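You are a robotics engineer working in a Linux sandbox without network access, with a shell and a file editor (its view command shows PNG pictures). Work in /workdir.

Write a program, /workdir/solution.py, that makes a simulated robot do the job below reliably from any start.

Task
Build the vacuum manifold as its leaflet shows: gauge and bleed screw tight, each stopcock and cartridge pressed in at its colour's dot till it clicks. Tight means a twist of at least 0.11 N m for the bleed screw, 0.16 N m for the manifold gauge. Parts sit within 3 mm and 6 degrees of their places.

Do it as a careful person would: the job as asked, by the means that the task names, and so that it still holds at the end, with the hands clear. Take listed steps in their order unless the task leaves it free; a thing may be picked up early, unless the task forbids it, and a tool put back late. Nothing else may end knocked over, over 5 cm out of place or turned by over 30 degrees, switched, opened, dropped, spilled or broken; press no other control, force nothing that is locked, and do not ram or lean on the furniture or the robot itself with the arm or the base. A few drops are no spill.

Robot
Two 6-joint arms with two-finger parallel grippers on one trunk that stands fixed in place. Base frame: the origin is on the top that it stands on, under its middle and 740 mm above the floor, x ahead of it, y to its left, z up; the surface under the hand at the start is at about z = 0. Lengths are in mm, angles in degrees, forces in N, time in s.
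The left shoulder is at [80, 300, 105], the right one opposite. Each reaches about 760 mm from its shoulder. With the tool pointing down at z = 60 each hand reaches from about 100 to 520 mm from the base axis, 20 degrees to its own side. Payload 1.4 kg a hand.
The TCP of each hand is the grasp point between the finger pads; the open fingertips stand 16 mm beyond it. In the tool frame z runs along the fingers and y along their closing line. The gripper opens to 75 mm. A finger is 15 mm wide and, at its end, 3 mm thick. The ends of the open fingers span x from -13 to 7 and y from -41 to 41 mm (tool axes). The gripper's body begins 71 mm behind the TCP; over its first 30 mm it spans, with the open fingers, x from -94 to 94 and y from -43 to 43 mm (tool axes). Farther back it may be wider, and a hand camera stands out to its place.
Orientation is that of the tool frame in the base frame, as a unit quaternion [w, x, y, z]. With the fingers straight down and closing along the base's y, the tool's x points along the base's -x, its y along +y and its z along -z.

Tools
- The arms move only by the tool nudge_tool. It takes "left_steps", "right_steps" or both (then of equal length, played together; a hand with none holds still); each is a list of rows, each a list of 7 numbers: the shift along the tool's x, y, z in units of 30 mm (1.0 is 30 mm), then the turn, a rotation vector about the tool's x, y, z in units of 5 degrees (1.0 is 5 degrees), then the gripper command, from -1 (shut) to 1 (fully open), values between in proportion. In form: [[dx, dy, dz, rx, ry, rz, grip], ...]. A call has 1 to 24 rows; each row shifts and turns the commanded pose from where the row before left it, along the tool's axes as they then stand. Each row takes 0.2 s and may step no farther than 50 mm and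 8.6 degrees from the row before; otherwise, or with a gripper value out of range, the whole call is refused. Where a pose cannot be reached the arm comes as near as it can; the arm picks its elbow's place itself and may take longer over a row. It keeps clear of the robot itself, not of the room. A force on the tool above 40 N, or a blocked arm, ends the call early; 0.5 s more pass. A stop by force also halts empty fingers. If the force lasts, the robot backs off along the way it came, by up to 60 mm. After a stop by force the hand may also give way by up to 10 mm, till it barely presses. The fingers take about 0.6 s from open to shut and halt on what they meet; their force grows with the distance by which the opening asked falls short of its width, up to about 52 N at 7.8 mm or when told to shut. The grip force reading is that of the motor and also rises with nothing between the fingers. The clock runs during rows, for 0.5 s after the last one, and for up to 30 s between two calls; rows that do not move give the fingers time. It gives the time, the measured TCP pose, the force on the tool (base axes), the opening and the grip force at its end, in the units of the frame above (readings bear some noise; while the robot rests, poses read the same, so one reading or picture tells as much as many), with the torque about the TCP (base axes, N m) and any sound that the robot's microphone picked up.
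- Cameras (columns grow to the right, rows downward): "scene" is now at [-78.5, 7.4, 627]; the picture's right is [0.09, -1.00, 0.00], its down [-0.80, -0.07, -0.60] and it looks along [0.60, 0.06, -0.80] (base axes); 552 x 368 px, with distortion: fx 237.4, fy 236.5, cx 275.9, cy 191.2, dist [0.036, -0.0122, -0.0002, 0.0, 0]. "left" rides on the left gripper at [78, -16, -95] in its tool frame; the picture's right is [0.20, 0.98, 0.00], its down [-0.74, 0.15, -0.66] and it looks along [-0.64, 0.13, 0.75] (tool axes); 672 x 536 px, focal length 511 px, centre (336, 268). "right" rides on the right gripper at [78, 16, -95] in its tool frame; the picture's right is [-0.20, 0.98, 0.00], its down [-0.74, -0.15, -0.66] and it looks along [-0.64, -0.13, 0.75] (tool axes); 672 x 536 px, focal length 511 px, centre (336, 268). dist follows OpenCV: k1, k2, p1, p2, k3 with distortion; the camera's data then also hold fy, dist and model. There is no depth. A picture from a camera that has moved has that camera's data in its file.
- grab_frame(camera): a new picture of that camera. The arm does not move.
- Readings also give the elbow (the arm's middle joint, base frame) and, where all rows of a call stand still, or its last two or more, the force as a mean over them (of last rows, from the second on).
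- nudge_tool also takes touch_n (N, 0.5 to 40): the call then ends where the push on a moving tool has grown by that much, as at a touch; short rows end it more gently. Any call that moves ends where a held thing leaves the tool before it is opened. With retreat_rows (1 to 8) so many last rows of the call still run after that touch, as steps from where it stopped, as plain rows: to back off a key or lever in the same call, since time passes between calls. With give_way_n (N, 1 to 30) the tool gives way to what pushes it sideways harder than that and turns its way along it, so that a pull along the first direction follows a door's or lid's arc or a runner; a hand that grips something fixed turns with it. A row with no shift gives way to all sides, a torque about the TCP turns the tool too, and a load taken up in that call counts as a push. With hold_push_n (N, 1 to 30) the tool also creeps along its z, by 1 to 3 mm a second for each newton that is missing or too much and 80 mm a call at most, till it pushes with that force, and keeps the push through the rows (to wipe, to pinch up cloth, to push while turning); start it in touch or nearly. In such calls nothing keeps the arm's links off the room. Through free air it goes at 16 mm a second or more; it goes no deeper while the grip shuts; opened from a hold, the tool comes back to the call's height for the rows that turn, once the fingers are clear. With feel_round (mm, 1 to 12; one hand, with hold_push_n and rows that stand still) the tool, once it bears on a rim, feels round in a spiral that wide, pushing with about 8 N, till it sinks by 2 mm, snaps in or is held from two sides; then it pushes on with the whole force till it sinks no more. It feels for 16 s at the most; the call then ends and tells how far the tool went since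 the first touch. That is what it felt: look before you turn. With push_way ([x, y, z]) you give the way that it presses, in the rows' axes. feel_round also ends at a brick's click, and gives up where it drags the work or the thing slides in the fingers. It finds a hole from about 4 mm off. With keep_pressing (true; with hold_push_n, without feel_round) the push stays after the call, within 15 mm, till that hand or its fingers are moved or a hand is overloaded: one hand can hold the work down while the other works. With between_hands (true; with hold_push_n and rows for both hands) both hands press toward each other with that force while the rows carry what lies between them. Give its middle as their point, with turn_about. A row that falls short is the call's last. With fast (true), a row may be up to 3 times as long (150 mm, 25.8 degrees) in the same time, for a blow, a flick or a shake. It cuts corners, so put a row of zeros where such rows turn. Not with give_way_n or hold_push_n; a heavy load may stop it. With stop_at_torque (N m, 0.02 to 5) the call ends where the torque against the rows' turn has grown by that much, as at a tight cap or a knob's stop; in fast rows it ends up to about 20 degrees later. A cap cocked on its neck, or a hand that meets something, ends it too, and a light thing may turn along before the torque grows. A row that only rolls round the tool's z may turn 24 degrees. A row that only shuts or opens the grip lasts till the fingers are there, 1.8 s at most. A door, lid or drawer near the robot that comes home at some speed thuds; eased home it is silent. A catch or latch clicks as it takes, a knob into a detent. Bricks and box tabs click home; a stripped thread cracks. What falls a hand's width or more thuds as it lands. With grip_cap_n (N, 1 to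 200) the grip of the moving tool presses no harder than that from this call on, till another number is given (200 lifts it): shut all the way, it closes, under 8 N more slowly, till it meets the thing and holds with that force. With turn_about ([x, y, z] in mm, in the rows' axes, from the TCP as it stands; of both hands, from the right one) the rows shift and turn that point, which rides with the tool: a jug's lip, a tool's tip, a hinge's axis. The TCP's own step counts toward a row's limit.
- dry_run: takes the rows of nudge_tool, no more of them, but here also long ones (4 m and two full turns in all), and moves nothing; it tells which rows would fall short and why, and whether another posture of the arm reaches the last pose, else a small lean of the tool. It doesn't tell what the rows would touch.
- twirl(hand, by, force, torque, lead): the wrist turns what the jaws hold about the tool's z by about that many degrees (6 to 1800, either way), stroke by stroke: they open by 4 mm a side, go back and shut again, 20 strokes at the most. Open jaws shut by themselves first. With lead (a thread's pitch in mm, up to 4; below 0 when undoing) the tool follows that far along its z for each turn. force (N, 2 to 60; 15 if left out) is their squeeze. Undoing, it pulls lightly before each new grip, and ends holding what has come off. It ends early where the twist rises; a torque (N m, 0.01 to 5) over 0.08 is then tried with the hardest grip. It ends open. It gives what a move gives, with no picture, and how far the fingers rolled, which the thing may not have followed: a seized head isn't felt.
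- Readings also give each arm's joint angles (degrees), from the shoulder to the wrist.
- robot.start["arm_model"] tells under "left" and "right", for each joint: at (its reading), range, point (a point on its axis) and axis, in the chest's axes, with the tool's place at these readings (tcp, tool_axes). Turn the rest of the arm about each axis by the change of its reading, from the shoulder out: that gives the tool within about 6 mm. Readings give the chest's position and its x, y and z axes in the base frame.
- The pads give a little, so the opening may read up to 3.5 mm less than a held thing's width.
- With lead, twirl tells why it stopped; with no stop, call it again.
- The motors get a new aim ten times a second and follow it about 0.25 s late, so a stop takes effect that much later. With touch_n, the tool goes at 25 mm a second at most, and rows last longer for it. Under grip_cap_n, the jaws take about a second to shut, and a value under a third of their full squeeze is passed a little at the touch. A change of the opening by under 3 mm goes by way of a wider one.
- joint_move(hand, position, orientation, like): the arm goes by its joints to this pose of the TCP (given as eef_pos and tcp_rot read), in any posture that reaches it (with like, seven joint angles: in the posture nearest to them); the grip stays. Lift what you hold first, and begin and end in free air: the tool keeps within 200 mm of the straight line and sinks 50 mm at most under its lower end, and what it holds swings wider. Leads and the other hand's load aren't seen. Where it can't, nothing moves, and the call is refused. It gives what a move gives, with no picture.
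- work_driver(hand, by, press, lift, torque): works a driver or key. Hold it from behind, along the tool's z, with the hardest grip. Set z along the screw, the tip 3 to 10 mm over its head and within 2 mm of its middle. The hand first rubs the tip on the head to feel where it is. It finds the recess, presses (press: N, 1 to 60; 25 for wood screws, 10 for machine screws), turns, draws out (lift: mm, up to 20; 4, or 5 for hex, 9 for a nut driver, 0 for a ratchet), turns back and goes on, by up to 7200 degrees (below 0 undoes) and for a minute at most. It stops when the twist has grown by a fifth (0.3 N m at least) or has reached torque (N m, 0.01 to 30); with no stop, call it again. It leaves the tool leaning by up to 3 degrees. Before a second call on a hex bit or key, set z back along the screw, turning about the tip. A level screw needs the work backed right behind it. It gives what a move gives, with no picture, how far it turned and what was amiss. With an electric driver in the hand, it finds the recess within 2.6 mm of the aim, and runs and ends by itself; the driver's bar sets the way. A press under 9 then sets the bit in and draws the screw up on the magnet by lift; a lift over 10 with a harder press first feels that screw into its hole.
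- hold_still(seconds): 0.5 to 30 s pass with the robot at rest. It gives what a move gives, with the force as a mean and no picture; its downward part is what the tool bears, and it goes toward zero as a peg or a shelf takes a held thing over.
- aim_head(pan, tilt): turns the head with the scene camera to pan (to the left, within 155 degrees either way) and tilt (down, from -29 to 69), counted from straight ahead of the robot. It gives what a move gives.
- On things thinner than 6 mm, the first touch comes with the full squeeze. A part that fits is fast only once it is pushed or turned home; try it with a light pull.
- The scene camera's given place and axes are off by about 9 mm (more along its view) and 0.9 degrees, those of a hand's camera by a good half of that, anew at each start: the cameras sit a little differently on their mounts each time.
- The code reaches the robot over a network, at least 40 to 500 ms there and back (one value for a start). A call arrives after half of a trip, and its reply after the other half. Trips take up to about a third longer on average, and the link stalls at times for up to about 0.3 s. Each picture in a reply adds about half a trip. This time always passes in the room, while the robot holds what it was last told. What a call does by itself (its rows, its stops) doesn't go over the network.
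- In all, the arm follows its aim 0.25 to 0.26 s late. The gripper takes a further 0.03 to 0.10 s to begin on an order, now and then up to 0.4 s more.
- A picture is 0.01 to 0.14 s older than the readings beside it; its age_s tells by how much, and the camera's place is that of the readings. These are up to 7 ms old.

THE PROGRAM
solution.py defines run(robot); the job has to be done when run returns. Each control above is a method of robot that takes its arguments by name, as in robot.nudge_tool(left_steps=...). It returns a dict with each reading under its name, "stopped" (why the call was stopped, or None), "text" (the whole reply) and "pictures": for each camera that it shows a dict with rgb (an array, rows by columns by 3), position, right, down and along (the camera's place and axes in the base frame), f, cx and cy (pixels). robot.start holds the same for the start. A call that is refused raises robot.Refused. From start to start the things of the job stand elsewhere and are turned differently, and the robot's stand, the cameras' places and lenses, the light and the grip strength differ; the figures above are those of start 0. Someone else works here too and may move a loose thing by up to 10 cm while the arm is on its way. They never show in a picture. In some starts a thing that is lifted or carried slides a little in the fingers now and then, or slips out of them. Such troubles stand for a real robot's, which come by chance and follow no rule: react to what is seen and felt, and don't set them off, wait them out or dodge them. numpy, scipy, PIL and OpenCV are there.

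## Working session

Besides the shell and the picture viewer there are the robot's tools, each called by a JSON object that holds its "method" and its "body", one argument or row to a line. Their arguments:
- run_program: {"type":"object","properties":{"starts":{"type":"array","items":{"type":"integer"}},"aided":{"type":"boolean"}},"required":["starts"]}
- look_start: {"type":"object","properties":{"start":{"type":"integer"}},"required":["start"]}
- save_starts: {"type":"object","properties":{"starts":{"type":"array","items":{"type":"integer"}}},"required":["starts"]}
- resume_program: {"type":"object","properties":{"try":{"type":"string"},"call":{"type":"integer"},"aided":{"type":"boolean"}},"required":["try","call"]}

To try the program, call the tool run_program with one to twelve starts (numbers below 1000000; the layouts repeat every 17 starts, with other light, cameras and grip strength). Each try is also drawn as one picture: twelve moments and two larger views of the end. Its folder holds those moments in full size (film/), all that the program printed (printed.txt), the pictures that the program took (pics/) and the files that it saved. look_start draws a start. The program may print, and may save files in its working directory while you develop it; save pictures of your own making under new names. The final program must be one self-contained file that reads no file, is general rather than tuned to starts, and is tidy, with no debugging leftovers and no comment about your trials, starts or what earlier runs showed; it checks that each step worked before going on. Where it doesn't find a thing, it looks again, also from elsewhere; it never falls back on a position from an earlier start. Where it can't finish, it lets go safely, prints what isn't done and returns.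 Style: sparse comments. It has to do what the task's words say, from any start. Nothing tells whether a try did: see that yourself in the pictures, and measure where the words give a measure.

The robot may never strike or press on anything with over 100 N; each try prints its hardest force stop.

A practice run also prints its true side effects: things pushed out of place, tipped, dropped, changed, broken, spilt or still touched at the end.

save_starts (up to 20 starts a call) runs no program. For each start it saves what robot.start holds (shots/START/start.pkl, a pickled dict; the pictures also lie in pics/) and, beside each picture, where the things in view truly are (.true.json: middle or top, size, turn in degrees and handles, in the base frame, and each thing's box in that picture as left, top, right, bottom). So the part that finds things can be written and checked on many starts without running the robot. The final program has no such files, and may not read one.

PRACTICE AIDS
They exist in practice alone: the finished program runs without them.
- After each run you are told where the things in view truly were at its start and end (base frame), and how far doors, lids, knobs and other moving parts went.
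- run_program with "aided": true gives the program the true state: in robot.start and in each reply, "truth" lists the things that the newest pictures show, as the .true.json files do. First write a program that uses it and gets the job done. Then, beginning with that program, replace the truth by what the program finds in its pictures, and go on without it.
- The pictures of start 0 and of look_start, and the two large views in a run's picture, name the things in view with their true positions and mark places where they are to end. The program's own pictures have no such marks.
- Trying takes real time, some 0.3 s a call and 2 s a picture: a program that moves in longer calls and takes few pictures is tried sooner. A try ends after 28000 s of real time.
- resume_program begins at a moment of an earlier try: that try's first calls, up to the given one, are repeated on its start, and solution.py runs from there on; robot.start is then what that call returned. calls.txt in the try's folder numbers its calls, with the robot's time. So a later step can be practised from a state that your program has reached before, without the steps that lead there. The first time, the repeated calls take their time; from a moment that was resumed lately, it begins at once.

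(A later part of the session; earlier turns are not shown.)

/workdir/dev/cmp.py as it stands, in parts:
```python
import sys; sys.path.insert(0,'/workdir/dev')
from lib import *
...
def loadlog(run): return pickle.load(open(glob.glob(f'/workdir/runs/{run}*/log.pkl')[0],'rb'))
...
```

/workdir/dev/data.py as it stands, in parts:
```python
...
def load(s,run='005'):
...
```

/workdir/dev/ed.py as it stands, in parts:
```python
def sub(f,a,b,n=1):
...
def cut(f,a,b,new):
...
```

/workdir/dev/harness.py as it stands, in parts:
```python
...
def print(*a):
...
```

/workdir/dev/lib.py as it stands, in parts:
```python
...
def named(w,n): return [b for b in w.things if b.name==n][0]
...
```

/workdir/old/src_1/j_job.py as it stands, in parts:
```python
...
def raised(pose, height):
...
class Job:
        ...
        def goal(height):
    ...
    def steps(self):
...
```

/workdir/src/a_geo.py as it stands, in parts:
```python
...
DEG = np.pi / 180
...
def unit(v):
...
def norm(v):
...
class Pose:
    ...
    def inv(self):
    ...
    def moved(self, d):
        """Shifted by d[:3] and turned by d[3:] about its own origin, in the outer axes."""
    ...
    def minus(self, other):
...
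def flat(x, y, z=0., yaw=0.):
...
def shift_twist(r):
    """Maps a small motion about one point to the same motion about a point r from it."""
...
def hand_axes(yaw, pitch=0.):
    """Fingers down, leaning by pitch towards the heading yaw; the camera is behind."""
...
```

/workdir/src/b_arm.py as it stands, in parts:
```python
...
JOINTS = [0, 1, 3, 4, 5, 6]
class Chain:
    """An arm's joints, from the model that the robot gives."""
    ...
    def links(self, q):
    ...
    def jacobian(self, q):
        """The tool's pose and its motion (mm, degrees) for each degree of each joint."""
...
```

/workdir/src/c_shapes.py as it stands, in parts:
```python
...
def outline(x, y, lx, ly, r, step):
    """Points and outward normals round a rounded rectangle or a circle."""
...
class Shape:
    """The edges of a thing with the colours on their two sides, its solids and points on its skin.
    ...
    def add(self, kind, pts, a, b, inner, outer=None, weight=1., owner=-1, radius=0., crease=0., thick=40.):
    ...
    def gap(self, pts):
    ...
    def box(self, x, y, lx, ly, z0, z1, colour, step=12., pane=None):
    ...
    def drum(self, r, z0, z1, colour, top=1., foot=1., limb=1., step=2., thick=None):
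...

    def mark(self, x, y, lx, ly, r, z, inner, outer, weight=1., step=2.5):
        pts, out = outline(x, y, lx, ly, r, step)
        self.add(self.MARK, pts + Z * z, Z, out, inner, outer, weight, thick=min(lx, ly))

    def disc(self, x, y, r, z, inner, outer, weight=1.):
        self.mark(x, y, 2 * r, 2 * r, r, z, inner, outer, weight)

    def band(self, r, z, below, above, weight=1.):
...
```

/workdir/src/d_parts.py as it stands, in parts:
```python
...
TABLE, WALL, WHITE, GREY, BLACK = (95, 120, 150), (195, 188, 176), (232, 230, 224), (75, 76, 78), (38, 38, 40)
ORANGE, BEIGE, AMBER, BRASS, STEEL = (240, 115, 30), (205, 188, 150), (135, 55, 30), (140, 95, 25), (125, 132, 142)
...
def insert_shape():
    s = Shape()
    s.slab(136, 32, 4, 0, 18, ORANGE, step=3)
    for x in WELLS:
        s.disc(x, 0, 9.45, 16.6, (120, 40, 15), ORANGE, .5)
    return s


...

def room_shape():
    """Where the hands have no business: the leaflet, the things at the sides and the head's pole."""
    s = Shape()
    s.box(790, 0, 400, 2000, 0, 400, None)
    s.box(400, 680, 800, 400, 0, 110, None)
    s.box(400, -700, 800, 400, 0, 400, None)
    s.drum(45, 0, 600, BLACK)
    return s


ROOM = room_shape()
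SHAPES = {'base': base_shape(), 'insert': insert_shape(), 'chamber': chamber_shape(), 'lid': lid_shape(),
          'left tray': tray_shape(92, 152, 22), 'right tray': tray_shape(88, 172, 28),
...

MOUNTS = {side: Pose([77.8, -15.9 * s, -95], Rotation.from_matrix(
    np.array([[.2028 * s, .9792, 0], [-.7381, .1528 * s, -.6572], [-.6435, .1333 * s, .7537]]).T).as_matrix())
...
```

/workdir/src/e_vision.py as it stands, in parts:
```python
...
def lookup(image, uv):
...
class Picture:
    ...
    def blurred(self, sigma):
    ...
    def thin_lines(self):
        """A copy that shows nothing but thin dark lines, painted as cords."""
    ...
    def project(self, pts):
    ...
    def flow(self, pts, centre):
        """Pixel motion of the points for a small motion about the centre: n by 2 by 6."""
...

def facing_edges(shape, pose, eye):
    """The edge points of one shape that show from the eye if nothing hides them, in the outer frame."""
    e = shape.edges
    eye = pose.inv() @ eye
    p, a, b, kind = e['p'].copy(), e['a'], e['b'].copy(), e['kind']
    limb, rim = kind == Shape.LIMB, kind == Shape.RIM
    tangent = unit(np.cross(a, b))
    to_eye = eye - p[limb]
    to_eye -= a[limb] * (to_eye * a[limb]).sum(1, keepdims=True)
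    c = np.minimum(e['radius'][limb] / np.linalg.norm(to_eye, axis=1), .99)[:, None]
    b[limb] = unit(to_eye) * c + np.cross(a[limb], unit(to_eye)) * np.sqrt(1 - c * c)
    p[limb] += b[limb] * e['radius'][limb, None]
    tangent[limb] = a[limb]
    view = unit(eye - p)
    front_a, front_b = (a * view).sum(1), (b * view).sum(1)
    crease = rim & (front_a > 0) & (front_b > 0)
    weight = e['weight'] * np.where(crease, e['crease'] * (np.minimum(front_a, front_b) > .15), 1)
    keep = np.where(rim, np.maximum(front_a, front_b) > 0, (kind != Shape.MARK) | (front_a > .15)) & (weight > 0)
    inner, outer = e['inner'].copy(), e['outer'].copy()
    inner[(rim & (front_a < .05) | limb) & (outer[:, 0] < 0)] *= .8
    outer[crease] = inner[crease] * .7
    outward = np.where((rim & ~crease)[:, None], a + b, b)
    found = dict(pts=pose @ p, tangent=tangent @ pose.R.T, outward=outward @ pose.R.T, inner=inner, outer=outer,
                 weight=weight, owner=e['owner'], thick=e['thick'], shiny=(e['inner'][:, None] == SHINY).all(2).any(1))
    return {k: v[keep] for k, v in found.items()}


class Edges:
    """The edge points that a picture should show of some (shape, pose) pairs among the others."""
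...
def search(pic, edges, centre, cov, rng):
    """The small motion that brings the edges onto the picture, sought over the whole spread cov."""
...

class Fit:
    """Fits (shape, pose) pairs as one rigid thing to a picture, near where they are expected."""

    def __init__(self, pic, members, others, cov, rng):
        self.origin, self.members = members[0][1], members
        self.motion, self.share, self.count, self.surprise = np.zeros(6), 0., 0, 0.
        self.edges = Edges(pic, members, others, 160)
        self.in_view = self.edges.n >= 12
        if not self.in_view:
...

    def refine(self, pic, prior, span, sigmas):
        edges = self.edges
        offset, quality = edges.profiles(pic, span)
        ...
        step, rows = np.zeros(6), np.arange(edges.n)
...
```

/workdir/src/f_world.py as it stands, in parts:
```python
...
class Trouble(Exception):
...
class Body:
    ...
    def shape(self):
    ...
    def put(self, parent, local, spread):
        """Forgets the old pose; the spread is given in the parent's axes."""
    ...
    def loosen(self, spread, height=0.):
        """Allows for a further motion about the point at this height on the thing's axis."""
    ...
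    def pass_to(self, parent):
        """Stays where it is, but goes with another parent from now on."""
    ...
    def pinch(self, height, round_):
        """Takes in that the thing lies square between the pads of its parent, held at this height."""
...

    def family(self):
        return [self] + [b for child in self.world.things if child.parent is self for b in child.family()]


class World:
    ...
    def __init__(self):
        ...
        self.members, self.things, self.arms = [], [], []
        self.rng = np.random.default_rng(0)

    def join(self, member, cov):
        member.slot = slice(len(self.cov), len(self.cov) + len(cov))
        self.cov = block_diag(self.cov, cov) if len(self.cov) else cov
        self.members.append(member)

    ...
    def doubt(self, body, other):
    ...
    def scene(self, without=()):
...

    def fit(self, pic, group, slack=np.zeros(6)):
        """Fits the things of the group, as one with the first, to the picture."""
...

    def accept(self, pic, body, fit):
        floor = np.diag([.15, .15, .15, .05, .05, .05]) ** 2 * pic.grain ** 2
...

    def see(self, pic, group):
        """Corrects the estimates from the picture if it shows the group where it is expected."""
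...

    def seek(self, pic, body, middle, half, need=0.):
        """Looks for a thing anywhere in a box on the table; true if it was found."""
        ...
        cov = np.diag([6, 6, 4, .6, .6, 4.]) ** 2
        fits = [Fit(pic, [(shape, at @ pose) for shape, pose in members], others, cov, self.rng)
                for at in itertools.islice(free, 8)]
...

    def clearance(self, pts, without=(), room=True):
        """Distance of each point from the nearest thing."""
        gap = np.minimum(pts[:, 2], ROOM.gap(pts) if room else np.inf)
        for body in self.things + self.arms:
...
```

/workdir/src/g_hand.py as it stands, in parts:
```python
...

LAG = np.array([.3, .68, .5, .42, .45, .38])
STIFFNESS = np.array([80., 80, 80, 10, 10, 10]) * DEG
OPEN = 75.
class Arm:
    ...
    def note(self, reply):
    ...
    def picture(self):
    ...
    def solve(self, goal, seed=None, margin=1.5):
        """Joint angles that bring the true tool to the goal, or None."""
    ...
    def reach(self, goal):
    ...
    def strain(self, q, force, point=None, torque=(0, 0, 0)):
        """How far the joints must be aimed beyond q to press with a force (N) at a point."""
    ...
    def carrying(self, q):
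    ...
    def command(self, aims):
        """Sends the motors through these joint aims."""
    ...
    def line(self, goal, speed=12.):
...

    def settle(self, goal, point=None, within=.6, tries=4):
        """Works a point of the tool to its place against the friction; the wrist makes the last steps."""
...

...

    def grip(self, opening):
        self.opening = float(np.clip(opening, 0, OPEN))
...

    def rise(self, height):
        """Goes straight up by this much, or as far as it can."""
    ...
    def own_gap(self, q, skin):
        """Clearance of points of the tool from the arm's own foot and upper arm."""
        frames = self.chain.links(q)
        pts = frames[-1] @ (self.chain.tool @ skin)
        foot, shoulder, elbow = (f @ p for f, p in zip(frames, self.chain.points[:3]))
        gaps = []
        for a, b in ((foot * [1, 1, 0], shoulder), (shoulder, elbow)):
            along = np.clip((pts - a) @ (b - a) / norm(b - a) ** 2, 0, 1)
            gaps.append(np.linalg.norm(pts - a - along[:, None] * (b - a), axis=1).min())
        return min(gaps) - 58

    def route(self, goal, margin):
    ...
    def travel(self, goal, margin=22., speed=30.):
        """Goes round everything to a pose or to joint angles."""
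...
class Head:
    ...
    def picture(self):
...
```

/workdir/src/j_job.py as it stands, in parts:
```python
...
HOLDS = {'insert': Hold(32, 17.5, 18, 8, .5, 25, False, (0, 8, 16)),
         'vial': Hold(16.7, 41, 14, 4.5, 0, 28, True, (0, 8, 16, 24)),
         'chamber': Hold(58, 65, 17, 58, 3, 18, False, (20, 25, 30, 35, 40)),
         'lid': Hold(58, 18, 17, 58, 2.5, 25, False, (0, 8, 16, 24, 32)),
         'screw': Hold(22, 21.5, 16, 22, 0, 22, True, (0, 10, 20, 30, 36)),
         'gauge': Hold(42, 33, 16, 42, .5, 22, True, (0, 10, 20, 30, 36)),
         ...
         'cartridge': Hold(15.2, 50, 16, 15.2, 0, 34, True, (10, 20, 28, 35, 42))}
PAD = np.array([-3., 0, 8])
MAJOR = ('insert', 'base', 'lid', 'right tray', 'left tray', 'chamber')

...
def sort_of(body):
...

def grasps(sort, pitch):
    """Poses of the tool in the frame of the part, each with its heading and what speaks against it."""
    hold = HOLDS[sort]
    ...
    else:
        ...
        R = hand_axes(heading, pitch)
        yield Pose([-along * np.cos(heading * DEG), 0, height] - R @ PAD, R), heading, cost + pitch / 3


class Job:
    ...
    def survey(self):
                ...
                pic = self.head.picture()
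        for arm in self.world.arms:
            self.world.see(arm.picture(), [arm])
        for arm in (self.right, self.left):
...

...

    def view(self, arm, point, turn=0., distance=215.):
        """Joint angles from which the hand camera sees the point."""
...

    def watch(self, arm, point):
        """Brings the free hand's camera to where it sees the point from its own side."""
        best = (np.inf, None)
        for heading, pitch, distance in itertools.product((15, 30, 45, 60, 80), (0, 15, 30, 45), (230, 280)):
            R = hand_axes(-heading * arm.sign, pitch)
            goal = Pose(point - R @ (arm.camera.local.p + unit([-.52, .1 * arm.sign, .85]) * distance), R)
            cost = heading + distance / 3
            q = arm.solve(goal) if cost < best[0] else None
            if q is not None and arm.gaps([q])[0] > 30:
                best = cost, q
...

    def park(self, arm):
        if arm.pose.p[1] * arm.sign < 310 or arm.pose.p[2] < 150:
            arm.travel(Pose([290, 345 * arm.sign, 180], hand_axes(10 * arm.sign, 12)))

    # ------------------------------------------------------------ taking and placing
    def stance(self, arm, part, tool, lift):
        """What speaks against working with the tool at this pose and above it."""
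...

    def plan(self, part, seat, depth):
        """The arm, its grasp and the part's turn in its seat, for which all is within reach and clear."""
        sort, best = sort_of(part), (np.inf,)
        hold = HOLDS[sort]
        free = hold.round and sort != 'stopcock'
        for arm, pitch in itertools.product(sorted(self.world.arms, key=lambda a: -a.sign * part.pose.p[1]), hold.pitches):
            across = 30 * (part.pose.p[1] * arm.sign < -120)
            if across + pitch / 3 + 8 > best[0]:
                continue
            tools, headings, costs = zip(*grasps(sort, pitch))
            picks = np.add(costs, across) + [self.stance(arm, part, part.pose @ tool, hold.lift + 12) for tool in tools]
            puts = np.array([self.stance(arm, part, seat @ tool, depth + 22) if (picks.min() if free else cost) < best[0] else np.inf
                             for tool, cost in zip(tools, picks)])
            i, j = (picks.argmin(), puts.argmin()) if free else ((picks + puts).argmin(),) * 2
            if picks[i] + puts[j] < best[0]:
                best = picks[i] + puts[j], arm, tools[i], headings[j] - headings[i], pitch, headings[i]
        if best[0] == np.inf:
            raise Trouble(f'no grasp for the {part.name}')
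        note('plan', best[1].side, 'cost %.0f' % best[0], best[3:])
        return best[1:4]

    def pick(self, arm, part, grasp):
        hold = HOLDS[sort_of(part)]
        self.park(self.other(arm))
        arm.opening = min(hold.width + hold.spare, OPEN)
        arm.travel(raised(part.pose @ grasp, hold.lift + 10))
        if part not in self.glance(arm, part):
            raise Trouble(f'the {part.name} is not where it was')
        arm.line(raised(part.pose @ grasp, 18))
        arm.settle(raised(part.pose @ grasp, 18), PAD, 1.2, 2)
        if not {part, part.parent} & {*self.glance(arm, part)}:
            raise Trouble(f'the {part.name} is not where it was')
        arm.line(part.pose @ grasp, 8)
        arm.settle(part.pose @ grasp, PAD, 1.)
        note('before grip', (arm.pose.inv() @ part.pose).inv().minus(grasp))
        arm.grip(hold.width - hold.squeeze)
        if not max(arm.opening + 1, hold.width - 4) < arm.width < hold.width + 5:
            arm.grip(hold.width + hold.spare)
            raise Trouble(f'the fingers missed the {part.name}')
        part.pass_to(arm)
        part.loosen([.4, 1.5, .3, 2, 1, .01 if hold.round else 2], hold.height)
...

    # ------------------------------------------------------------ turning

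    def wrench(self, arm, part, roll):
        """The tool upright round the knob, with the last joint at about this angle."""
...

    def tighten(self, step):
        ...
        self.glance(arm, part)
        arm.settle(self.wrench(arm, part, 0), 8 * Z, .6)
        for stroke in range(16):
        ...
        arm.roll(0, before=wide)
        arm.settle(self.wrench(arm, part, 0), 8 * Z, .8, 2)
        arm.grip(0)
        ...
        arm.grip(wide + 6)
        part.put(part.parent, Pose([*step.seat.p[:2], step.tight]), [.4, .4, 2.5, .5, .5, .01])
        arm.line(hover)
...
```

View /workdir/v/a.png

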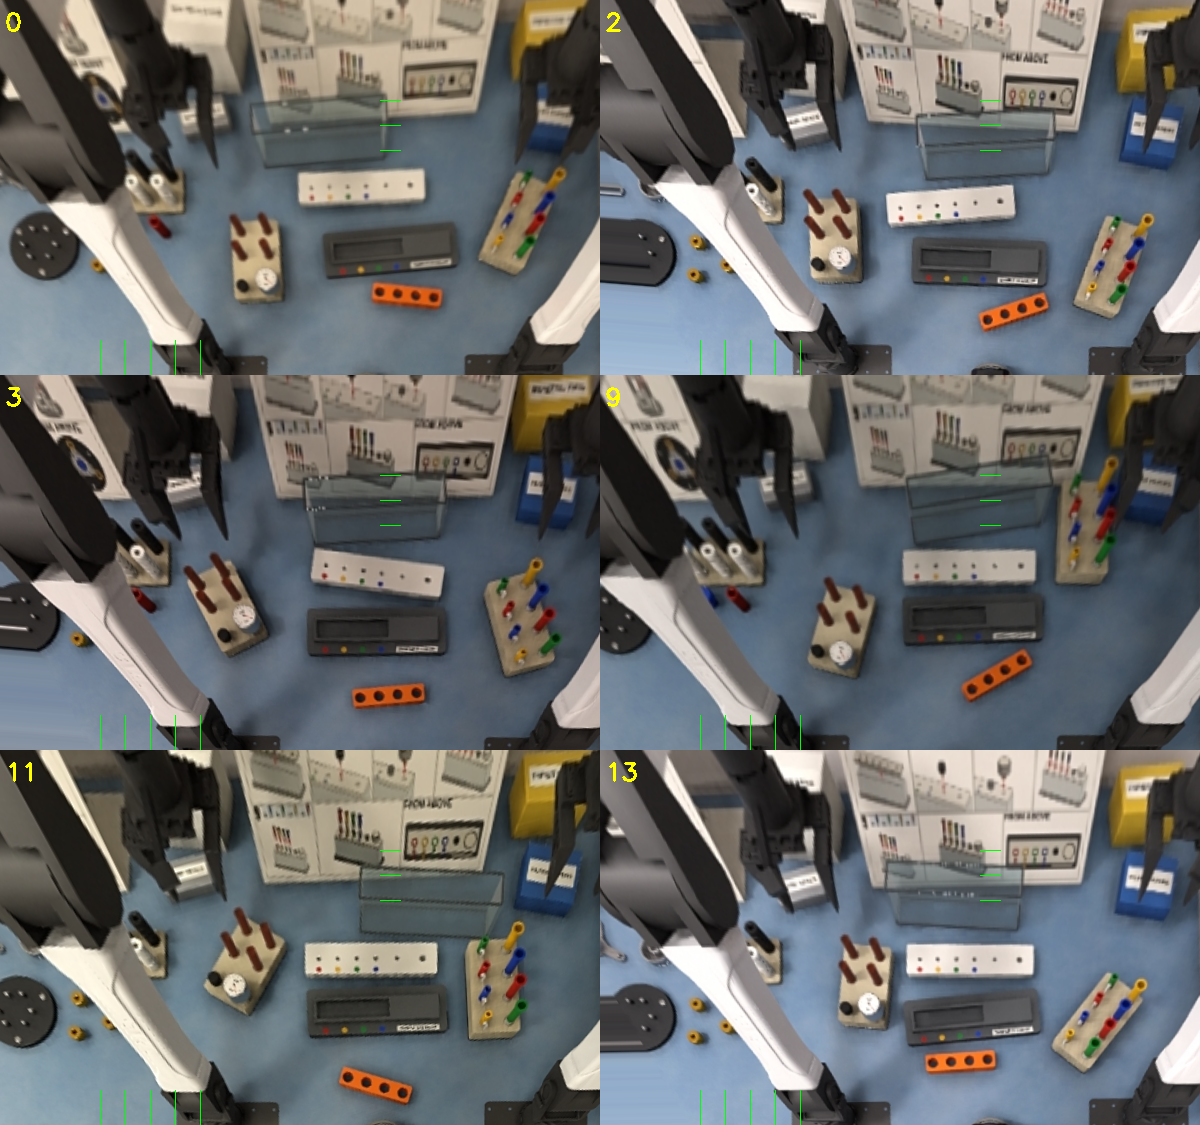

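```bash
cd /workdir; cp -r src old/src_2; cat > dev/e1.py <<'E'
import sys; sys.path.insert(0,'/workdir/dev')
from ed import *
# shapes
sub('c_shapes.py','''    def mark(self, x, y, lx, ly, r, z, inner, outer, weight=1., step=2.5):
        pts, out = outline(x, y, lx, ly, r, step)
        self.add(self.MARK, pts + Z * z, Z, out, inner, outer, weight, thick=min(lx, ly))

    def disc(self, x, y, r, z, inner, outer, weight=1.):
        self.mark(x, y, 2 * r, 2 * r, r, z, inner, outer, weight)
''','''    def mark(self, x, y, lx, ly, r, z, inner, outer, weight=1., step=2.5, owner=-1):
        pts, out = outline(x, y, lx, ly, r, step)
        self.add(self.MARK, pts + Z * z, Z, out, inner, outer, weight, owner, thick=min(lx, ly))

    def disc(self, x, y, r, z, inner, outer, weight=1., owner=-1):
        self.mark(x, y, 2 * r, 2 * r, r, z, inner, outer, weight, owner=owner)
''')
sub('d_parts.py',"(120, 40, 15), ORANGE, .5)","(120, 40, 15), ORANGE, .5, owner=0)")
cut('d_parts.py','def room_shape():',"SHAPES = {",'''def room_shape(wall):
    """Where the hands have no business: the leaflet, the next workplace, the wall and the head's pole."""
    s = Shape()
    s.box(790, 0, 400, 2000, 0, 400, None)
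    s.box(400, wall + 1035, 800, 400, 0, 70, None)
    s.box(0, wall - 200, 2000, 400, 0, 900, None, 400)
    s.drum(45, 0, 600, BLACK)
    return s


''')
# vision
sub('e_vision.py','''def facing_edges(''','''def wall_in(pic):
    """The y at which the blue of the table ends on the right."""
    xs, ys = np.meshgrid(np.arange(0, 500, 8.), np.arange(-370, -560, -2.))
    level = lookup(pic.blurred(.6), pic.project(np.stack([xs, ys, 0 * xs], -1)))
    blue = level[..., 2] - level[..., 0]
    return ys[3 + np.clip(blue[:-6] - blue[6:], 0, .3).mean(1).argmax(), 0]


def facing_edges(''')
cut('e_vision.py','class Fit:','    def refine(','''def best_fit(pic, members, others, cov, rng):
    """Fits (shape, pose) pairs as one rigid thing to a picture, near where they are expected."""
    cov = cov + 1e-6 * np.eye(6)
    origin, edges = members[0][1], Edges(pic, members, others, 160)
    starts = [np.zeros(6)]
    if edges.n >= 12:
        starts.append(search(pic, edges, origin.p, cov, rng))
        if np.abs(pic.flow(edges.pts, origin.p) @ starts[1]).max() < 1.5:
            del starts[0]
    return max((Fit(pic, members, others, cov, start) for start in starts), key=lambda fit: fit.share - .004 * fit.surprise)


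class Fit:
    """Draws the edges of the members onto those in the picture, beginning with a given motion."""

    def __init__(self, pic, members, others, cov, motion):
        self.origin, self.motion = members[0][1], motion
        self.share, self.count, self.surprise = 0., 0, 0.
        prior = np.linalg.inv(cov)
        for span, sigmas in ((7, (2.5, 2, 1.5, 1.2)), (4, (1.5, 1.1, .8, .7, .7))):
            change = self.pose @ self.origin.inv()
            self.edges = Edges(pic, [(shape, change @ pose) for shape, pose in members], others)
            if self.edges.n < 12:
                self.share = 0.
                return
            self.refine(pic, prior, span, sigmas)
        self.surprise = float(self.motion @ prior @ self.motion)

    @property
    def pose(self):
        return self.origin.moved(self.motion)

''')
# world
sub('f_world.py','''    def family(self):''','''    def slide(self, distance):
        """Allows for a slide between the pads or on the table."""
        if self.parent:
            self.loosen([distance, .05, distance, .05, distance, .05], (self.local.inv() @ PAD)[2])
        else:
            self.loosen([distance, distance, 0, 0, 0, distance / 2])

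    @property
    def root(self):
        """The thing that this one moves with: it stands on the table or is held."""
        return self.parent.root if isinstance(self.parent, Body) else self

    def family(self):''')
sub('f_world.py','''        self.rng = np.random.default_rng(0)
''','''        self.rng = np.random.default_rng(0)
        self.put_wall(-400)

    def put_wall(self, y):
        self.wall, self.room = y, room_shape(y)
''')
cut('f_world.py','    def fit(self, pic, group','    def accept(','''    def fit(self, pic, group):
        """Fits the things of the group, as one with the first, to the picture."""
        pic.pose = pic.camera.pose
        floor = np.array([.2, .2, .2, .045, .045, .045]) * pic.grain
        cov = self.doubt(group[0], pic.camera) + np.diag(floor ** 2)
        return best_fit(pic, [(b.shape, b.pose) for b in group], self.scene(group), cov, self.rng)

''')
cut('f_world.py','    def see(self','    def seek(','''    def see(self, pic, group, slides=()):
        """Corrects the estimates if the picture shows the group where it is expected, or slid a little."""
        body, cov = group[0], self.cov.copy()
        for slide in (0, *slides):
            if slide:
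                body.root.slide(slide)
            fit = self.fit(pic, group)
            fit.good = fit.share > body.shape.need + .004 * slide and fit.count >= 14 + 2 * slide and fit.surprise < 32
            if fit.good:
                self.accept(pic, body, fit)
                return True
        self.cov = cov
        return False

''')
sub('f_world.py','''        fits = [Fit(pic, [(shape, at @ pose) for shape, pose in members], others, cov, self.rng)''','''        fits = [best_fit(pic, [(shape, at @ pose) for shape, pose in members], others, cov, self.rng)''')
sub('f_world.py',"ROOM.gap(pts)","self.room.gap(pts)")
sub('j_job.py',"PAD = np.array([-3., 0, 8])\n","")
sub('d_parts.py',"MOUNTS = {","PAD = np.array([-3., 0, 8])\nMOUNTS = {")
# arm
sub('g_hand.py','''        """Clearance of points of the tool from the arm's own foot and upper arm."""
        frames = self.chain.links(q)
        pts = frames[-1] @ (self.chain.tool @ skin)
        foot, shoulder, elbow = (f @ p for f, p in zip(frames, self.chain.points[:3]))
        gaps = []
        for a, b in ((foot * [1, 1, 0], shoulder), (shoulder, elbow)):
            along = np.clip((pts - a) @ (b - a) / norm(b - a) ** 2, 0, 1)
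            gaps.append(np.linalg.norm(pts - a - along[:, None] * (b - a), axis=1).min())
        return min(gaps) - 58
''','''        """Clearance of points of the tool from the arm's own foot and upper arm, and of the arm from the wall."""
        frames = self.chain.links(q)
        pts = frames[-1] @ (self.chain.tool @ skin)
        foot, shoulder, elbow, *wrist = (f @ p for f, p in zip(frames, self.chain.points[:5]))
        gaps = [elbow[1] - 70 - self.world.wall] + [joint[1] - 45 - self.world.wall for joint in wrist]
        for a, b in ((foot * [1, 1, 0], shoulder), (shoulder, elbow)):
            along = np.clip((pts - a) @ (b - a) / norm(b - a) ** 2, 0, 1)
            gaps.append(np.linalg.norm(pts - a - along[:, None] * (b - a), axis=1).min() - 58)
        return min(gaps)
''')
E
python dev/e1.py
cat > dev/l2.py <<'E'
import sys; sys.path.insert(0,'/workdir/dev')
from cmp import *
for run in ('010_start1','010_start3'):
    log,aims,fits=loadlog(run); st=pickle.load(open('shots/%s/start.pkl'%run[-1],'rb')); ch=Chain(st,'right')
    for n,nm,k,r in log:
        if 'leant' in r['text']:
            q=np.array(r['right_joint angles'])[JOINTS]; fr=ch.links(q); P=[f@p for f,p in zip(fr,ch.points)]
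            print(run,n,[l for l in r['text'].split('\n') if 'leant' in l][0][-22:],q,'elbow',P[2].round(),r['right_elbow'],'wrist',P[3].round(),P[4].round())
E
python dev/l2.py
```

```text
010_start1 67  something, up to 37 N [ 58.  -45.2 131.6  53.5 114.9  45.5] elbow [ -29. -442.  291.] [-27.5, -441.1, 291.8] wrist [  99. -238.  366.] [ 140. -172.  335.]
010_start1 68 n something, up to 4 N [ 58.  -45.2 131.6  53.5 114.9  45.6] elbow [ -29. -442.  291.] [-27.5, -441.1, 291.8] wrist [  99. -238.  366.] [ 140. -172.  335.]
010_start1 77  something, up to 41 N [ 49.4 -49.9 133.5  52.7 122.8  39.1] elbow [ -59. -438.  275.] [-56.3, -436.6, 273.9] wrist [  96. -258.  362.] [ 147. -198.  336.]
010_start1 78 n something, up to 4 N [ 49.4 -49.9 133.5  52.7 122.8  39.1] elbow [ -59. -438.  275.] [-56.3, -436.6, 273.9] wrist [  96. -258.  362.] [ 147. -198.  336.]
010_start1 86  something, up to 42 N [ 57.5 -46.1 142.1  46.  125.7  44.6] elbow [ -32. -444.  288.] [-33.5, -441.9, 284.7] wrist [ 103. -233.  322.] [ 144. -168.  288.]
010_start3 187  something, up to 31 N [ 44.8 -34.9 121.9  50.2 106.4   9.8] elbow [ -33. -392.  321.] [-32.0, -390.2, 322.2] wrist [ 138. -222.  394.] [ 195. -166.  367.]
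010_start3 188  something, up to 14 N [ 44.8 -34.9 121.9  50.2 106.4   9.8] elbow [ -33. -392.  321.] [-32.0, -390.2, 322.2] wrist [ 138. -222.  394.] [ 195. -166.  367.]
010_start3 189  something, up to 41 N [-11.   -9.3  99.4  75.2  89.9   0.6] elbow [  38. -296.  365.] [39.7, -296.8, 366.0] wrist [ 278. -342.  425.] [ 334. -353.  363.]
010_start3 196  something, up to 44 N [ 39.4 -38.6 133.2  40.3  95.9  11.4] elbow [ -52. -392.  311.] [-48.8, -392.3, 309.9] wrist [ 141. -234.  351.] [ 203. -183.  327.]
010_start3 198  something, up to 41 N [-11.6  -9.2  98.8  75.6  89.2  -0.2] elbow [  38. -295.  366.] [34.3, -295.4, 364.8] wrist [ 278. -345.  427.] [ 334. -356.  366.]
010_start3 205  something, up to 37 N [ 44.  -35.9 128.9  42.2  96.6  10.3] elbow [ -37. -393.  319.] [-36.8, -393.8, 318.6] wrist [ 141. -221.  366.] [ 199. -166.  341.]
010_start3 206 n something, up to 7 N [ 44.1 -35.9 128.9  42.2  96.6  10.2] elbow [ -37. -394.  319.] [-36.8, -393.8, 318.6] wrist [ 141. -221.  366.] [ 199. -165.  341.]
010_start3 207  something, up to 39 N [-11.6  -9.4  99.2  75.4  89.4   0.1] elbow [  37. -295.  365.] [38.3, -292.7, 366.3] wrist [ 277. -344.  426.] [ 333. -356.  365.]
```

```bash
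cd /workdir; cat > dev/e2.py <<'E'
import sys; sys.path.insert(0,'/workdir/dev')
from ed import *
sub('g_hand.py',"elbow[1] - 70 -","elbow[1] - 50 -")
sub('g_hand.py',"LAG = np.array([.3, .68, .5, .42, .45, .38])\n","LAG = np.array([.26, .65, .48, .38, .36, .34])\nLEAST_LAG = np.array([.12, .45, .3, .22, .22, .2])\n")
cut('g_hand.py','    def settle(','    def grip(','''    def motions(self, points):
        """How points of the tool move for each degree of each joint, and how the tool turns."""
        pose, J = self.chain.jacobian(self.q + self.errors[0])
        return np.array([(shift_twist(pose.R @ point) @ J)[:3] for point in points]), J[3:]

    def settle(self, goal, points, within=.5, height=1.2, tries=6):
        """Works points of the tool to their places against the friction; the wrist makes the last steps."""
        for attempt in range(tries):
            miss, turn = goal @ points - self.pose @ points, goal.minus(self.pose)[3:]
            aside = np.linalg.norm(miss[:, :2], axis=1).max()
            coarse = aside > 3 or abs(miss[:, 2].mean()) > height or norm(turn) > 1.6
            if aside < within and not coarse:
                return
            shifts, turns = self.motions(points)
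            weight, first = (np.ones(3), 0) if coarse else (np.array([1, 1, .15]), 3)
            A = np.vstack([*(shifts * weight[:, None]), .15 * turns])[:, first:]
            step = np.zeros(6)
            step[first:] = np.linalg.lstsq(A, np.r_[(miss * weight).ravel(), .15 * turn], rcond=None)[0]
            self.shift(step)

    def shift(self, step, rows=1):
        """A small step of the joints that rather falls short than goes too far."""
        moving, way, rest = np.abs(step) > .03, np.sign(step), self.q + self.carrying(self.q)
        lag = way * np.maximum(LEAST_LAG, way * (self.aim - rest))
        aims = [np.where(moving, rest + lag + step * (i + 1) / rows, self.aim) for i in range(rows)]
        self.lag = np.where(moving, way * LAG, self.lag)
        self.command(aims + aims[-1:])

    def sink(self, point, depth):
        """Lowers a point of the tool by the shoulder and the elbow, so that no other joint has to start."""
        step = np.zeros(6)
        step[1:3] = np.linalg.lstsq(self.motions([point])[0][0][:, 1:3], -Z * depth, rcond=None)[0]
        self.shift(step, 4)

''')
cut('j_job.py','        for arm in self.world.arms:\n            self.world.see(arm.picture()','    def view(','''        self.world.put_wall(wall_in(pic) + 15)
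        for arm in self.world.arms:
            self.world.see(arm.picture(), [arm])
        for arm in (self.right, self.left):
            tray = arm.side + ' tray'
            for kind, turn in ((tray, 0), ('lid', 20), ('base', -25), ('insert', 30), (tray, -50)):
                self.look(arm, self.named[kind].pose.p + Z * 20, turn * arm.sign)
            self.park(arm)
        pic.pose = pic.camera.pose
        self.world.put_wall(wall_in(pic) + 3)

    def missing(self, pic, shown):
        """The things on the table that are not in their places, though this share of them is in view."""
        for body in self.world.things:
            if body.parent is None and body.kind in MAJOR:
                fit = self.world.fit(pic.thin_lines() if body.kind == 'chamber' else pic, body.family())
                whole = Edges(pic, [(b.shape, b.pose) for b in body.family()], []).n
                if fit.edges.n > shown * whole and fit.share < body.shape.need:
                    yield body, fit.share

    def check_table(self):
        """Finds again whatever has been moved on the table."""
        if not any(self.missing(self.head.picture(), .7)):
            return
        for arm in self.world.arms:
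            self.park(arm)
        pic = self.head.picture()
        for body, share in list(self.missing(pic, .3)):
            was = body.pose
            if self.world.seek(pic, body, was.p, (130, 130), share + .15):
                print(f'the {body.name} has been moved by {norm(body.pose.p - was.p):.0f} mm')

    def glance(self, arm, *focus):
        """Takes a picture and corrects all that it shows; gives the things that were seen."""
        pic, world = arm.picture(), self.world
        groups, seen = [], []
        for body in world.things:
            covered = body.kind == 'insert' and self.named['chamber'].parent is self.named['base']
            if body.kind in MAJOR and not isinstance(body.parent, Arm) and not covered:
                group = [body]
                for member in group:
                    group += [b for b in world.things if b.parent is member and b.kind not in MAJOR and b not in focus]
                count = Edges(pic, [(b.shape, b.pose) for b in group], world.scene(group)).n
                if count > (12 if body in focus else 50):
                    groups.append((count, group))
        groups = [group for _, group in sorted(groups, key=lambda g: -g[0])]
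        groups += [[body] for body in focus if all(body is not group[0] for group in groups)]
        for slides in ((0,), (3, 10)):
            for group in groups:
                roots = {body.root for body in focus} - {body.root for body in seen}
                if (slides == (0,) or group[0].root in roots) and world.see(pic, group, slides):
                    seen.append(group[0])
        return seen

    def look(self, arm, point, turn=0., *focus):
        """Goes to where the hand camera sees the point, and glances."""
        way = point - arm.chain.points[0]
        heading = np.arctan2(way[1], way[0]) / DEG + turn
        for pitch, distance, swing in itertools.product((5, 15, 25, -8), (215, 240, 265), (0, -25, 25)):
            R = hand_axes(heading + swing, pitch)
            q = arm.solve(Pose(point - R @ (arm.camera.local.p + unit([-.5, .1 * arm.sign, .86]) * distance), R))
            if q is not None and arm.gaps([q])[0] > 35:
                arm.travel(q, 35)
                return self.glance(arm, *focus)
        return []

''')
cut('j_job.py','    def view(','    def watch(','')
sub('f_world.py','def see(self, pic, group, slides=()):','def see(self, pic, group, slides=(0,)):')
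sub('f_world.py','for slide in (0, *slides):','for slide in slides:')
sub('j_job.py','arm.gaps([q])[0] > 30:','arm.gaps([q])[0] > 42:')
sub('j_job.py','itertools.product((15, 30, 45, 60, 80), (0, 15, 30, 45), (230, 280))','itertools.product((0, 15, 30, 45, 60, 80), (0, 15, 30, 45), (230, 280, 330))')
sub('j_job.py','cost = heading + distance / 3','cost = abs(heading - 20) + distance / 3')
sub('j_job.py','''        if arm.pose.p[1] * arm.sign < 310 or arm.pose.p[2] < 150:
            arm.travel(Pose([290, 345 * arm.sign, 180], hand_axes(10 * arm.sign, 12)))
''','''        place = Pose([290, 295 * arm.sign, 220], hand_axes(0, 12))
        if norm(arm.pose.p - place.p) > 30:
            arm.travel(place)
''')
cut('j_job.py','    def plan(','    # ------------------------------------------------------------ turning','''    def plan(self, part, seat, depth):
        """The arm and its grasp for which the part and its seat are both within reach and clear."""
        sort, best = sort_of(part), (np.inf,)
        hold = HOLDS[sort]
        free = any_turn(part)
        for arm, pitch in itertools.product(sorted(self.world.arms, key=lambda a: -a.sign * part.pose.p[1]), hold.pitches):
            across = 30 * (part.pose.p[1] * arm.sign < -120)
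            if across + pitch / 3 + 8 > best[0]:
                continue
            tools, costs = zip(*grasps(sort, pitch))
            picks = np.add(costs, across) + [self.stance(arm, part, part.pose @ tool, hold.lift + 12) for tool in tools]
            puts = np.array([self.stance(arm, part, seat @ tool, depth + 22) if (picks.min() if free else cost) < best[0] else np.inf
                             for tool, cost in zip(tools, picks)])
            i, j = (picks.argmin(), puts.argmin()) if free else ((picks + puts).argmin(),) * 2
            if picks[i] + puts[j] < best[0]:
                best = picks[i] + puts[j], arm, tools[i]
        if best[0] == np.inf:
            raise Trouble(f'no grasp for the {part.name}')
        note('plan', best[1].side, 'cost %.0f' % best[0], best[2].p, best[2].R[:, 2])
        return best[1:]

    def pick(self, arm, part, grasp):
        hold = HOLDS[sort_of(part)]
        self.park(self.other(arm))
        arm.opening = min(hold.width + hold.spare, OPEN)
        arm.travel(raised(part.pose @ grasp, hold.lift + 10))
        if part not in self.glance(arm, part):
            raise Trouble(f'the {part.name} is not where it was')
        arm.line(raised(part.pose @ grasp, 18))
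        if not {part, part.parent} & {*self.glance(arm, part)}:
            raise Trouble(f'the {part.name} is not where it was')
        arm.settle(raised(part.pose @ grasp, 18), [PAD], 1.5, 3, 2)
        arm.line(part.pose @ grasp, 8)
        arm.settle(part.pose @ grasp, [PAD], .8, 1.2, 4)
        note('before grip', (arm.pose.inv() @ part.pose).inv().minus(grasp))
        arm.grip(hold.width - hold.squeeze)
        if not max(arm.opening + 1, hold.width - 4) < arm.width < hold.width + 5:
            arm.grip(hold.width + hold.spare)
            raise Trouble(f'the fingers missed the {part.name}')
        part.pass_to(arm)
        part.loosen([.4, 1.5, .3, 2, 1, .01 if hold.round else 2], hold.height)
        part.pinch(hold.height, hold.round)
        arm.held, arm.weight = part, hold.weight
        arm.line(raised(arm.pose, hold.lift), 8)
        self.check_hold(arm)
        note('in hand', part.local.inv().minus(grasp), arm.width)

    def check_hold(self, arm, *focus):
        """Measures the held part anew, as it may have slid between the pads; gives the things seen."""
        arm.held.slide(.25)
        seen = self.glance(arm, arm.held, *focus)
        if arm.held not in seen:
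            raise Trouble(f'the {arm.held.name} cannot be made out in the hand')
        return seen

    def facing(self, arm, parent, step):
        """The seat, turned to suit the arm where the part's turn is free."""
        if not any_turn(arm.held):
            return step.seat
        return min((step.seat @ flat(0, 0, 0, turn) for turn in range(0, 360, 10)),
                   key=lambda seat: self.stance(arm, arm.held, self.above(arm, parent, seat, 0), step.depth + 22))

    def carry(self, arm, parent, seat, depth, second_look):
        """Brings the held part over its seat; gives the other arm too if its camera looks on."""
        part, other = arm.held, self.other(arm)
        arm.travel(self.above(arm, parent, seat, depth + 20))
        seen = self.check_hold(arm, parent)
        point = (parent.pose @ seat).p + Z * 20 + Y * other.sign * .55 * ends_of(part)[0, 0]
        watched = second_look and self.watch(other, point)
        if watched:
            seen += self.glance(other, part, parent)
        if not any(body.root is parent.root for body in seen):
            raise Trouble(f'the {parent.name} is not where it was')
        return [other] if watched else []

    @staticmethod
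    def above(arm, parent, seat, height):
        """The tool's pose with the held part this far above its seat."""
        return raised(parent.pose @ seat, height) @ arm.held.local.inv()

    @staticmethod
    def height(part, parent, seat):
        return ((parent.pose.inv() @ part.pose) @ ends_of(part))[:, 2].max() - seat.p[2]

    def push(self, arm, parent, seat, forces):
        part = arm.held
        q = arm.reach(self.above(arm, parent, seat, max(self.height(part, parent, seat) - .5, 0)))
        arm.command([q + arm.carrying(q) + arm.strain(q, np.array(force), part.pose.p) for force in forces])

    def tell(self, what, arm, parent, seat):
        note(what, (parent.pose.inv() @ arm.held.pose).minus(seat), arm.reply[arm.side + '_ft_force'], arm.heard)

    def try_entry(self, arm, parent, seat, depth, helpers):
        """Sets the held part down on its seat once; true if it went in."""
        part = arm.held
        arm.line(self.above(arm, parent, seat, depth + 2.5), 6)
        self.check_hold(arm, parent)
        for helper in helpers:
            self.glance(helper, part, parent)
        arm.settle(self.above(arm, parent, seat, depth + 2.5), part.local @ ends_of(part), .35, 1.5)
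        self.tell('hover', arm, parent, seat)
        arm.sink(part.local.p, self.height(part, parent, seat) - depth + 4)
        self.tell('sunk', arm, parent, seat)
        inside = depth - min(2.4, .5 * depth)
        if self.height(part, parent, seat) > inside:
            self.push(arm, parent, seat, [-Z * force for force in (1.5, 2.5, 3.5, 3.5)])
            self.tell('pushed', arm, parent, seat)
        return self.height(part, parent, seat) < inside

    def lower(self, arm, parent, seat, step, helpers):
        part = arm.held
        for x, y in ((0, 0), (0, 0), (1.3, 0), (-1.3, 0), (0, 1.3), (0, -1.3), (None, None)):
            if x is None:
                raise Trouble(f'the {part.name} does not go in')
            if self.try_entry(arm, parent, flat(x, y) @ seat, step.depth, helpers):
                break
            arm.line(raised(arm.pose, 8), 4)
        heard = arm.heard
        if self.height(part, parent, seat) > 3:
            arm.line(self.above(arm, parent, seat, 0), 4)
            heard += arm.heard
        for force in (13, 19, 26) if step.snaps else (4, 8):
            if 'snap' not in heard:
                self.push(arm, parent, seat, [-Z * force * share for share in (.4, .7, .9, 1, 1)])
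                heard += arm.heard
                self.tell('pressed %g' % force, arm, parent, seat)
            if 'snap' in heard or not step.snaps and self.height(part, parent, seat) < 2.2:
                return
        raise Trouble(f'the {part.name} does not go home')

    def release(self, arm, parent, seat):
        part = arm.held
        hold = HOLDS[sort_of(part)]
        arm.command([(arm.aim + arm.q) / 2, arm.q])
        arm.held, arm.weight, arm.lag = None, 0., np.zeros(6)
        arm.grip(hold.width + hold.spare)
        part.put(parent, seat, [.45, .45, .4, .4, .4, 3 if sort_of(part) == 'stopcock' else .3])
        arm.rise(30)

    def verify(self, arm, part, seat):
        seen = part in self.glance(arm, part)
        if not seen:
            part.loosen([1, 1, 3, 2, 2, 1])
            seen = part in self.look(arm, part.pose.p + Z * 20, 0, part)
        note('left at', part.local.minus(seat), seen)
        if not seen or abs(self.height(part, part.parent, seat)) > 2.6:
            raise Trouble(f'the {part.name} does not sit in its place')

    def install(self, step, attempt):
        part, parent = self.named[step.part], self.named[step.parent]
        arm = part.parent
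        if arm not in self.world.arms:
            arm, grasp = self.plan(part, parent.pose @ step.seat, step.depth)
            self.pick(arm, part, grasp)
        seat = self.facing(arm, parent, step)
        helpers = self.carry(arm, parent, seat, step.depth, attempt > 0 or part.kind in MAJOR)
        self.lower(arm, parent, seat, step, helpers)
        self.release(arm, parent, seat)
        self.verify(arm, part, seat)

''')
sub('j_job.py','''def grasps(sort, pitch):
    """Poses of the tool in the frame of the part, each with its heading and what speaks against it."""''','''def any_turn(body):
    return HOLDS[sort_of(body)].round and sort_of(body) != 'stopcock'


def ends_of(body):
    """The points of a part that have to meet their places."""
    return np.zeros((1, 3)) if HOLDS[sort_of(body)].round else np.outer([1, -1], X) * body.shape.skin[:, 0].max()


def grasps(sort, pitch):
    """Poses of the tool in the frame of the part, each with what speaks against it."""''')
sub('j_job.py',"- R @ PAD, R), heading, cost + pitch / 3","- R @ PAD, R), cost + pitch / 3")
sub('j_job.py',"arm.settle(self.wrench(arm, part, 0), 8 * Z, .6)","arm.settle(self.wrench(arm, part, 0), [8 * Z], .5)")
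sub('j_job.py',"arm.settle(self.wrench(arm, part, 0), 8 * Z, .8, 2)","arm.settle(self.wrench(arm, part, 0), [8 * Z], .8, 1.5, 3)")
sub('j_job.py',"[.4, .4, 2.5, .5, .5, .01])","[.4, .4, 1.2, .3, .3, .01])")
E
python dev/e2.py && python dev/build.py && cat dev/s6.py dev/s7.py | head -70
```

```text
import sys; sys.path.insert(0,'/workdir/dev')
from s4 import *
import lib
class Stop(Exception): pass
class Fake:
    Refused=KeyError
    def __init__(s,st): s.start=st
    def grab_frame(s,camera):
        if camera!='scene': raise Stop
        return s.start
    def aim_head(s,**k): print('  LOOK AGAIN'); raise Stop
def surveyed(s):
    st=pickle.load(open(f'shots/{s}/start.pkl','rb')); job=Job(Fake(st))
    try: job.survey()
    except Stop: pass
    return job
if __name__=='__main__':
  for s in eval(sys.argv[1]):
    t=time.time(); job=surveyed(s); t=time.time()-t
    P=truth_poses(json.load(open(f'shots/{s}/pics/000_scene.true.json'))['things'])
    pic=job.head.picture()
    print(s,'%.0fs'%t,' '.join('%s%s %.2f'%(k[:3],job.named[k].pose.minus(p)[[0,1,5]].round().astype(int),job.world.fit(pic.thin_lines() if k=='chamber' else pic,job.named[k].family()).share) for k,p in P.items() if k in job.named),flush=True)
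import sys; sys.path.insert(0,'/workdir/dev')
from s6 import *
import lib
out=[]
lib.note=lambda *a: out.append(a)
def placed(s):
    st=pickle.load(open(f'shots/{s}/start.pkl','rb')); job=Job(Fake(st))
    P=truth_poses(json.load(open(f'shots/{s}/pics/000_scene.true.json'))['things'])
    for k in MAJOR: job.stock(k).local=P[k]
    for arm in job.world.arms: arm.q=arm.solve(Pose([300,300*arm.sign,175],hand_axes(0,12)))
    return job
if __name__=='__main__':
  for s in eval(sys.argv[1]):
    job=placed(s); t=time.time(); line=[]
    for step in LEAFLET:
        part,parent=job.named[step.part],job.named[step.parent]
        try:
            arm,grasp,turn=job.plan(part,parent.pose@step.seat,step.depth); o=out[-1]
            line.append('%s:%s%s/p%d%s'%(''.join(w[:2] if len(step.part.split())==1 else w[0] for w in step.part.split()),o[1][0],o[2][5:],o[3][1],'/h%d'%o[3][2] if 'stopc' in step.part else ''))
        except Trouble: line.append(step.part.upper()+' FAIL')
        part.put(parent,step.seat,np.zeros(6))
        if step.tight:
            c=[sum(job.stance(arm,part,job.wrench(arm,part,r),5) for r in(-100,-50,0,50,100)) for arm in job.world.arms]
            line.append('T%.0f,%.0f'%tuple(c)); part.local=Pose([*step.seat.p[:2],step.tight])
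    print(s,'%.0fs'%(time.time()-t),' '.join(line),flush=True)
```

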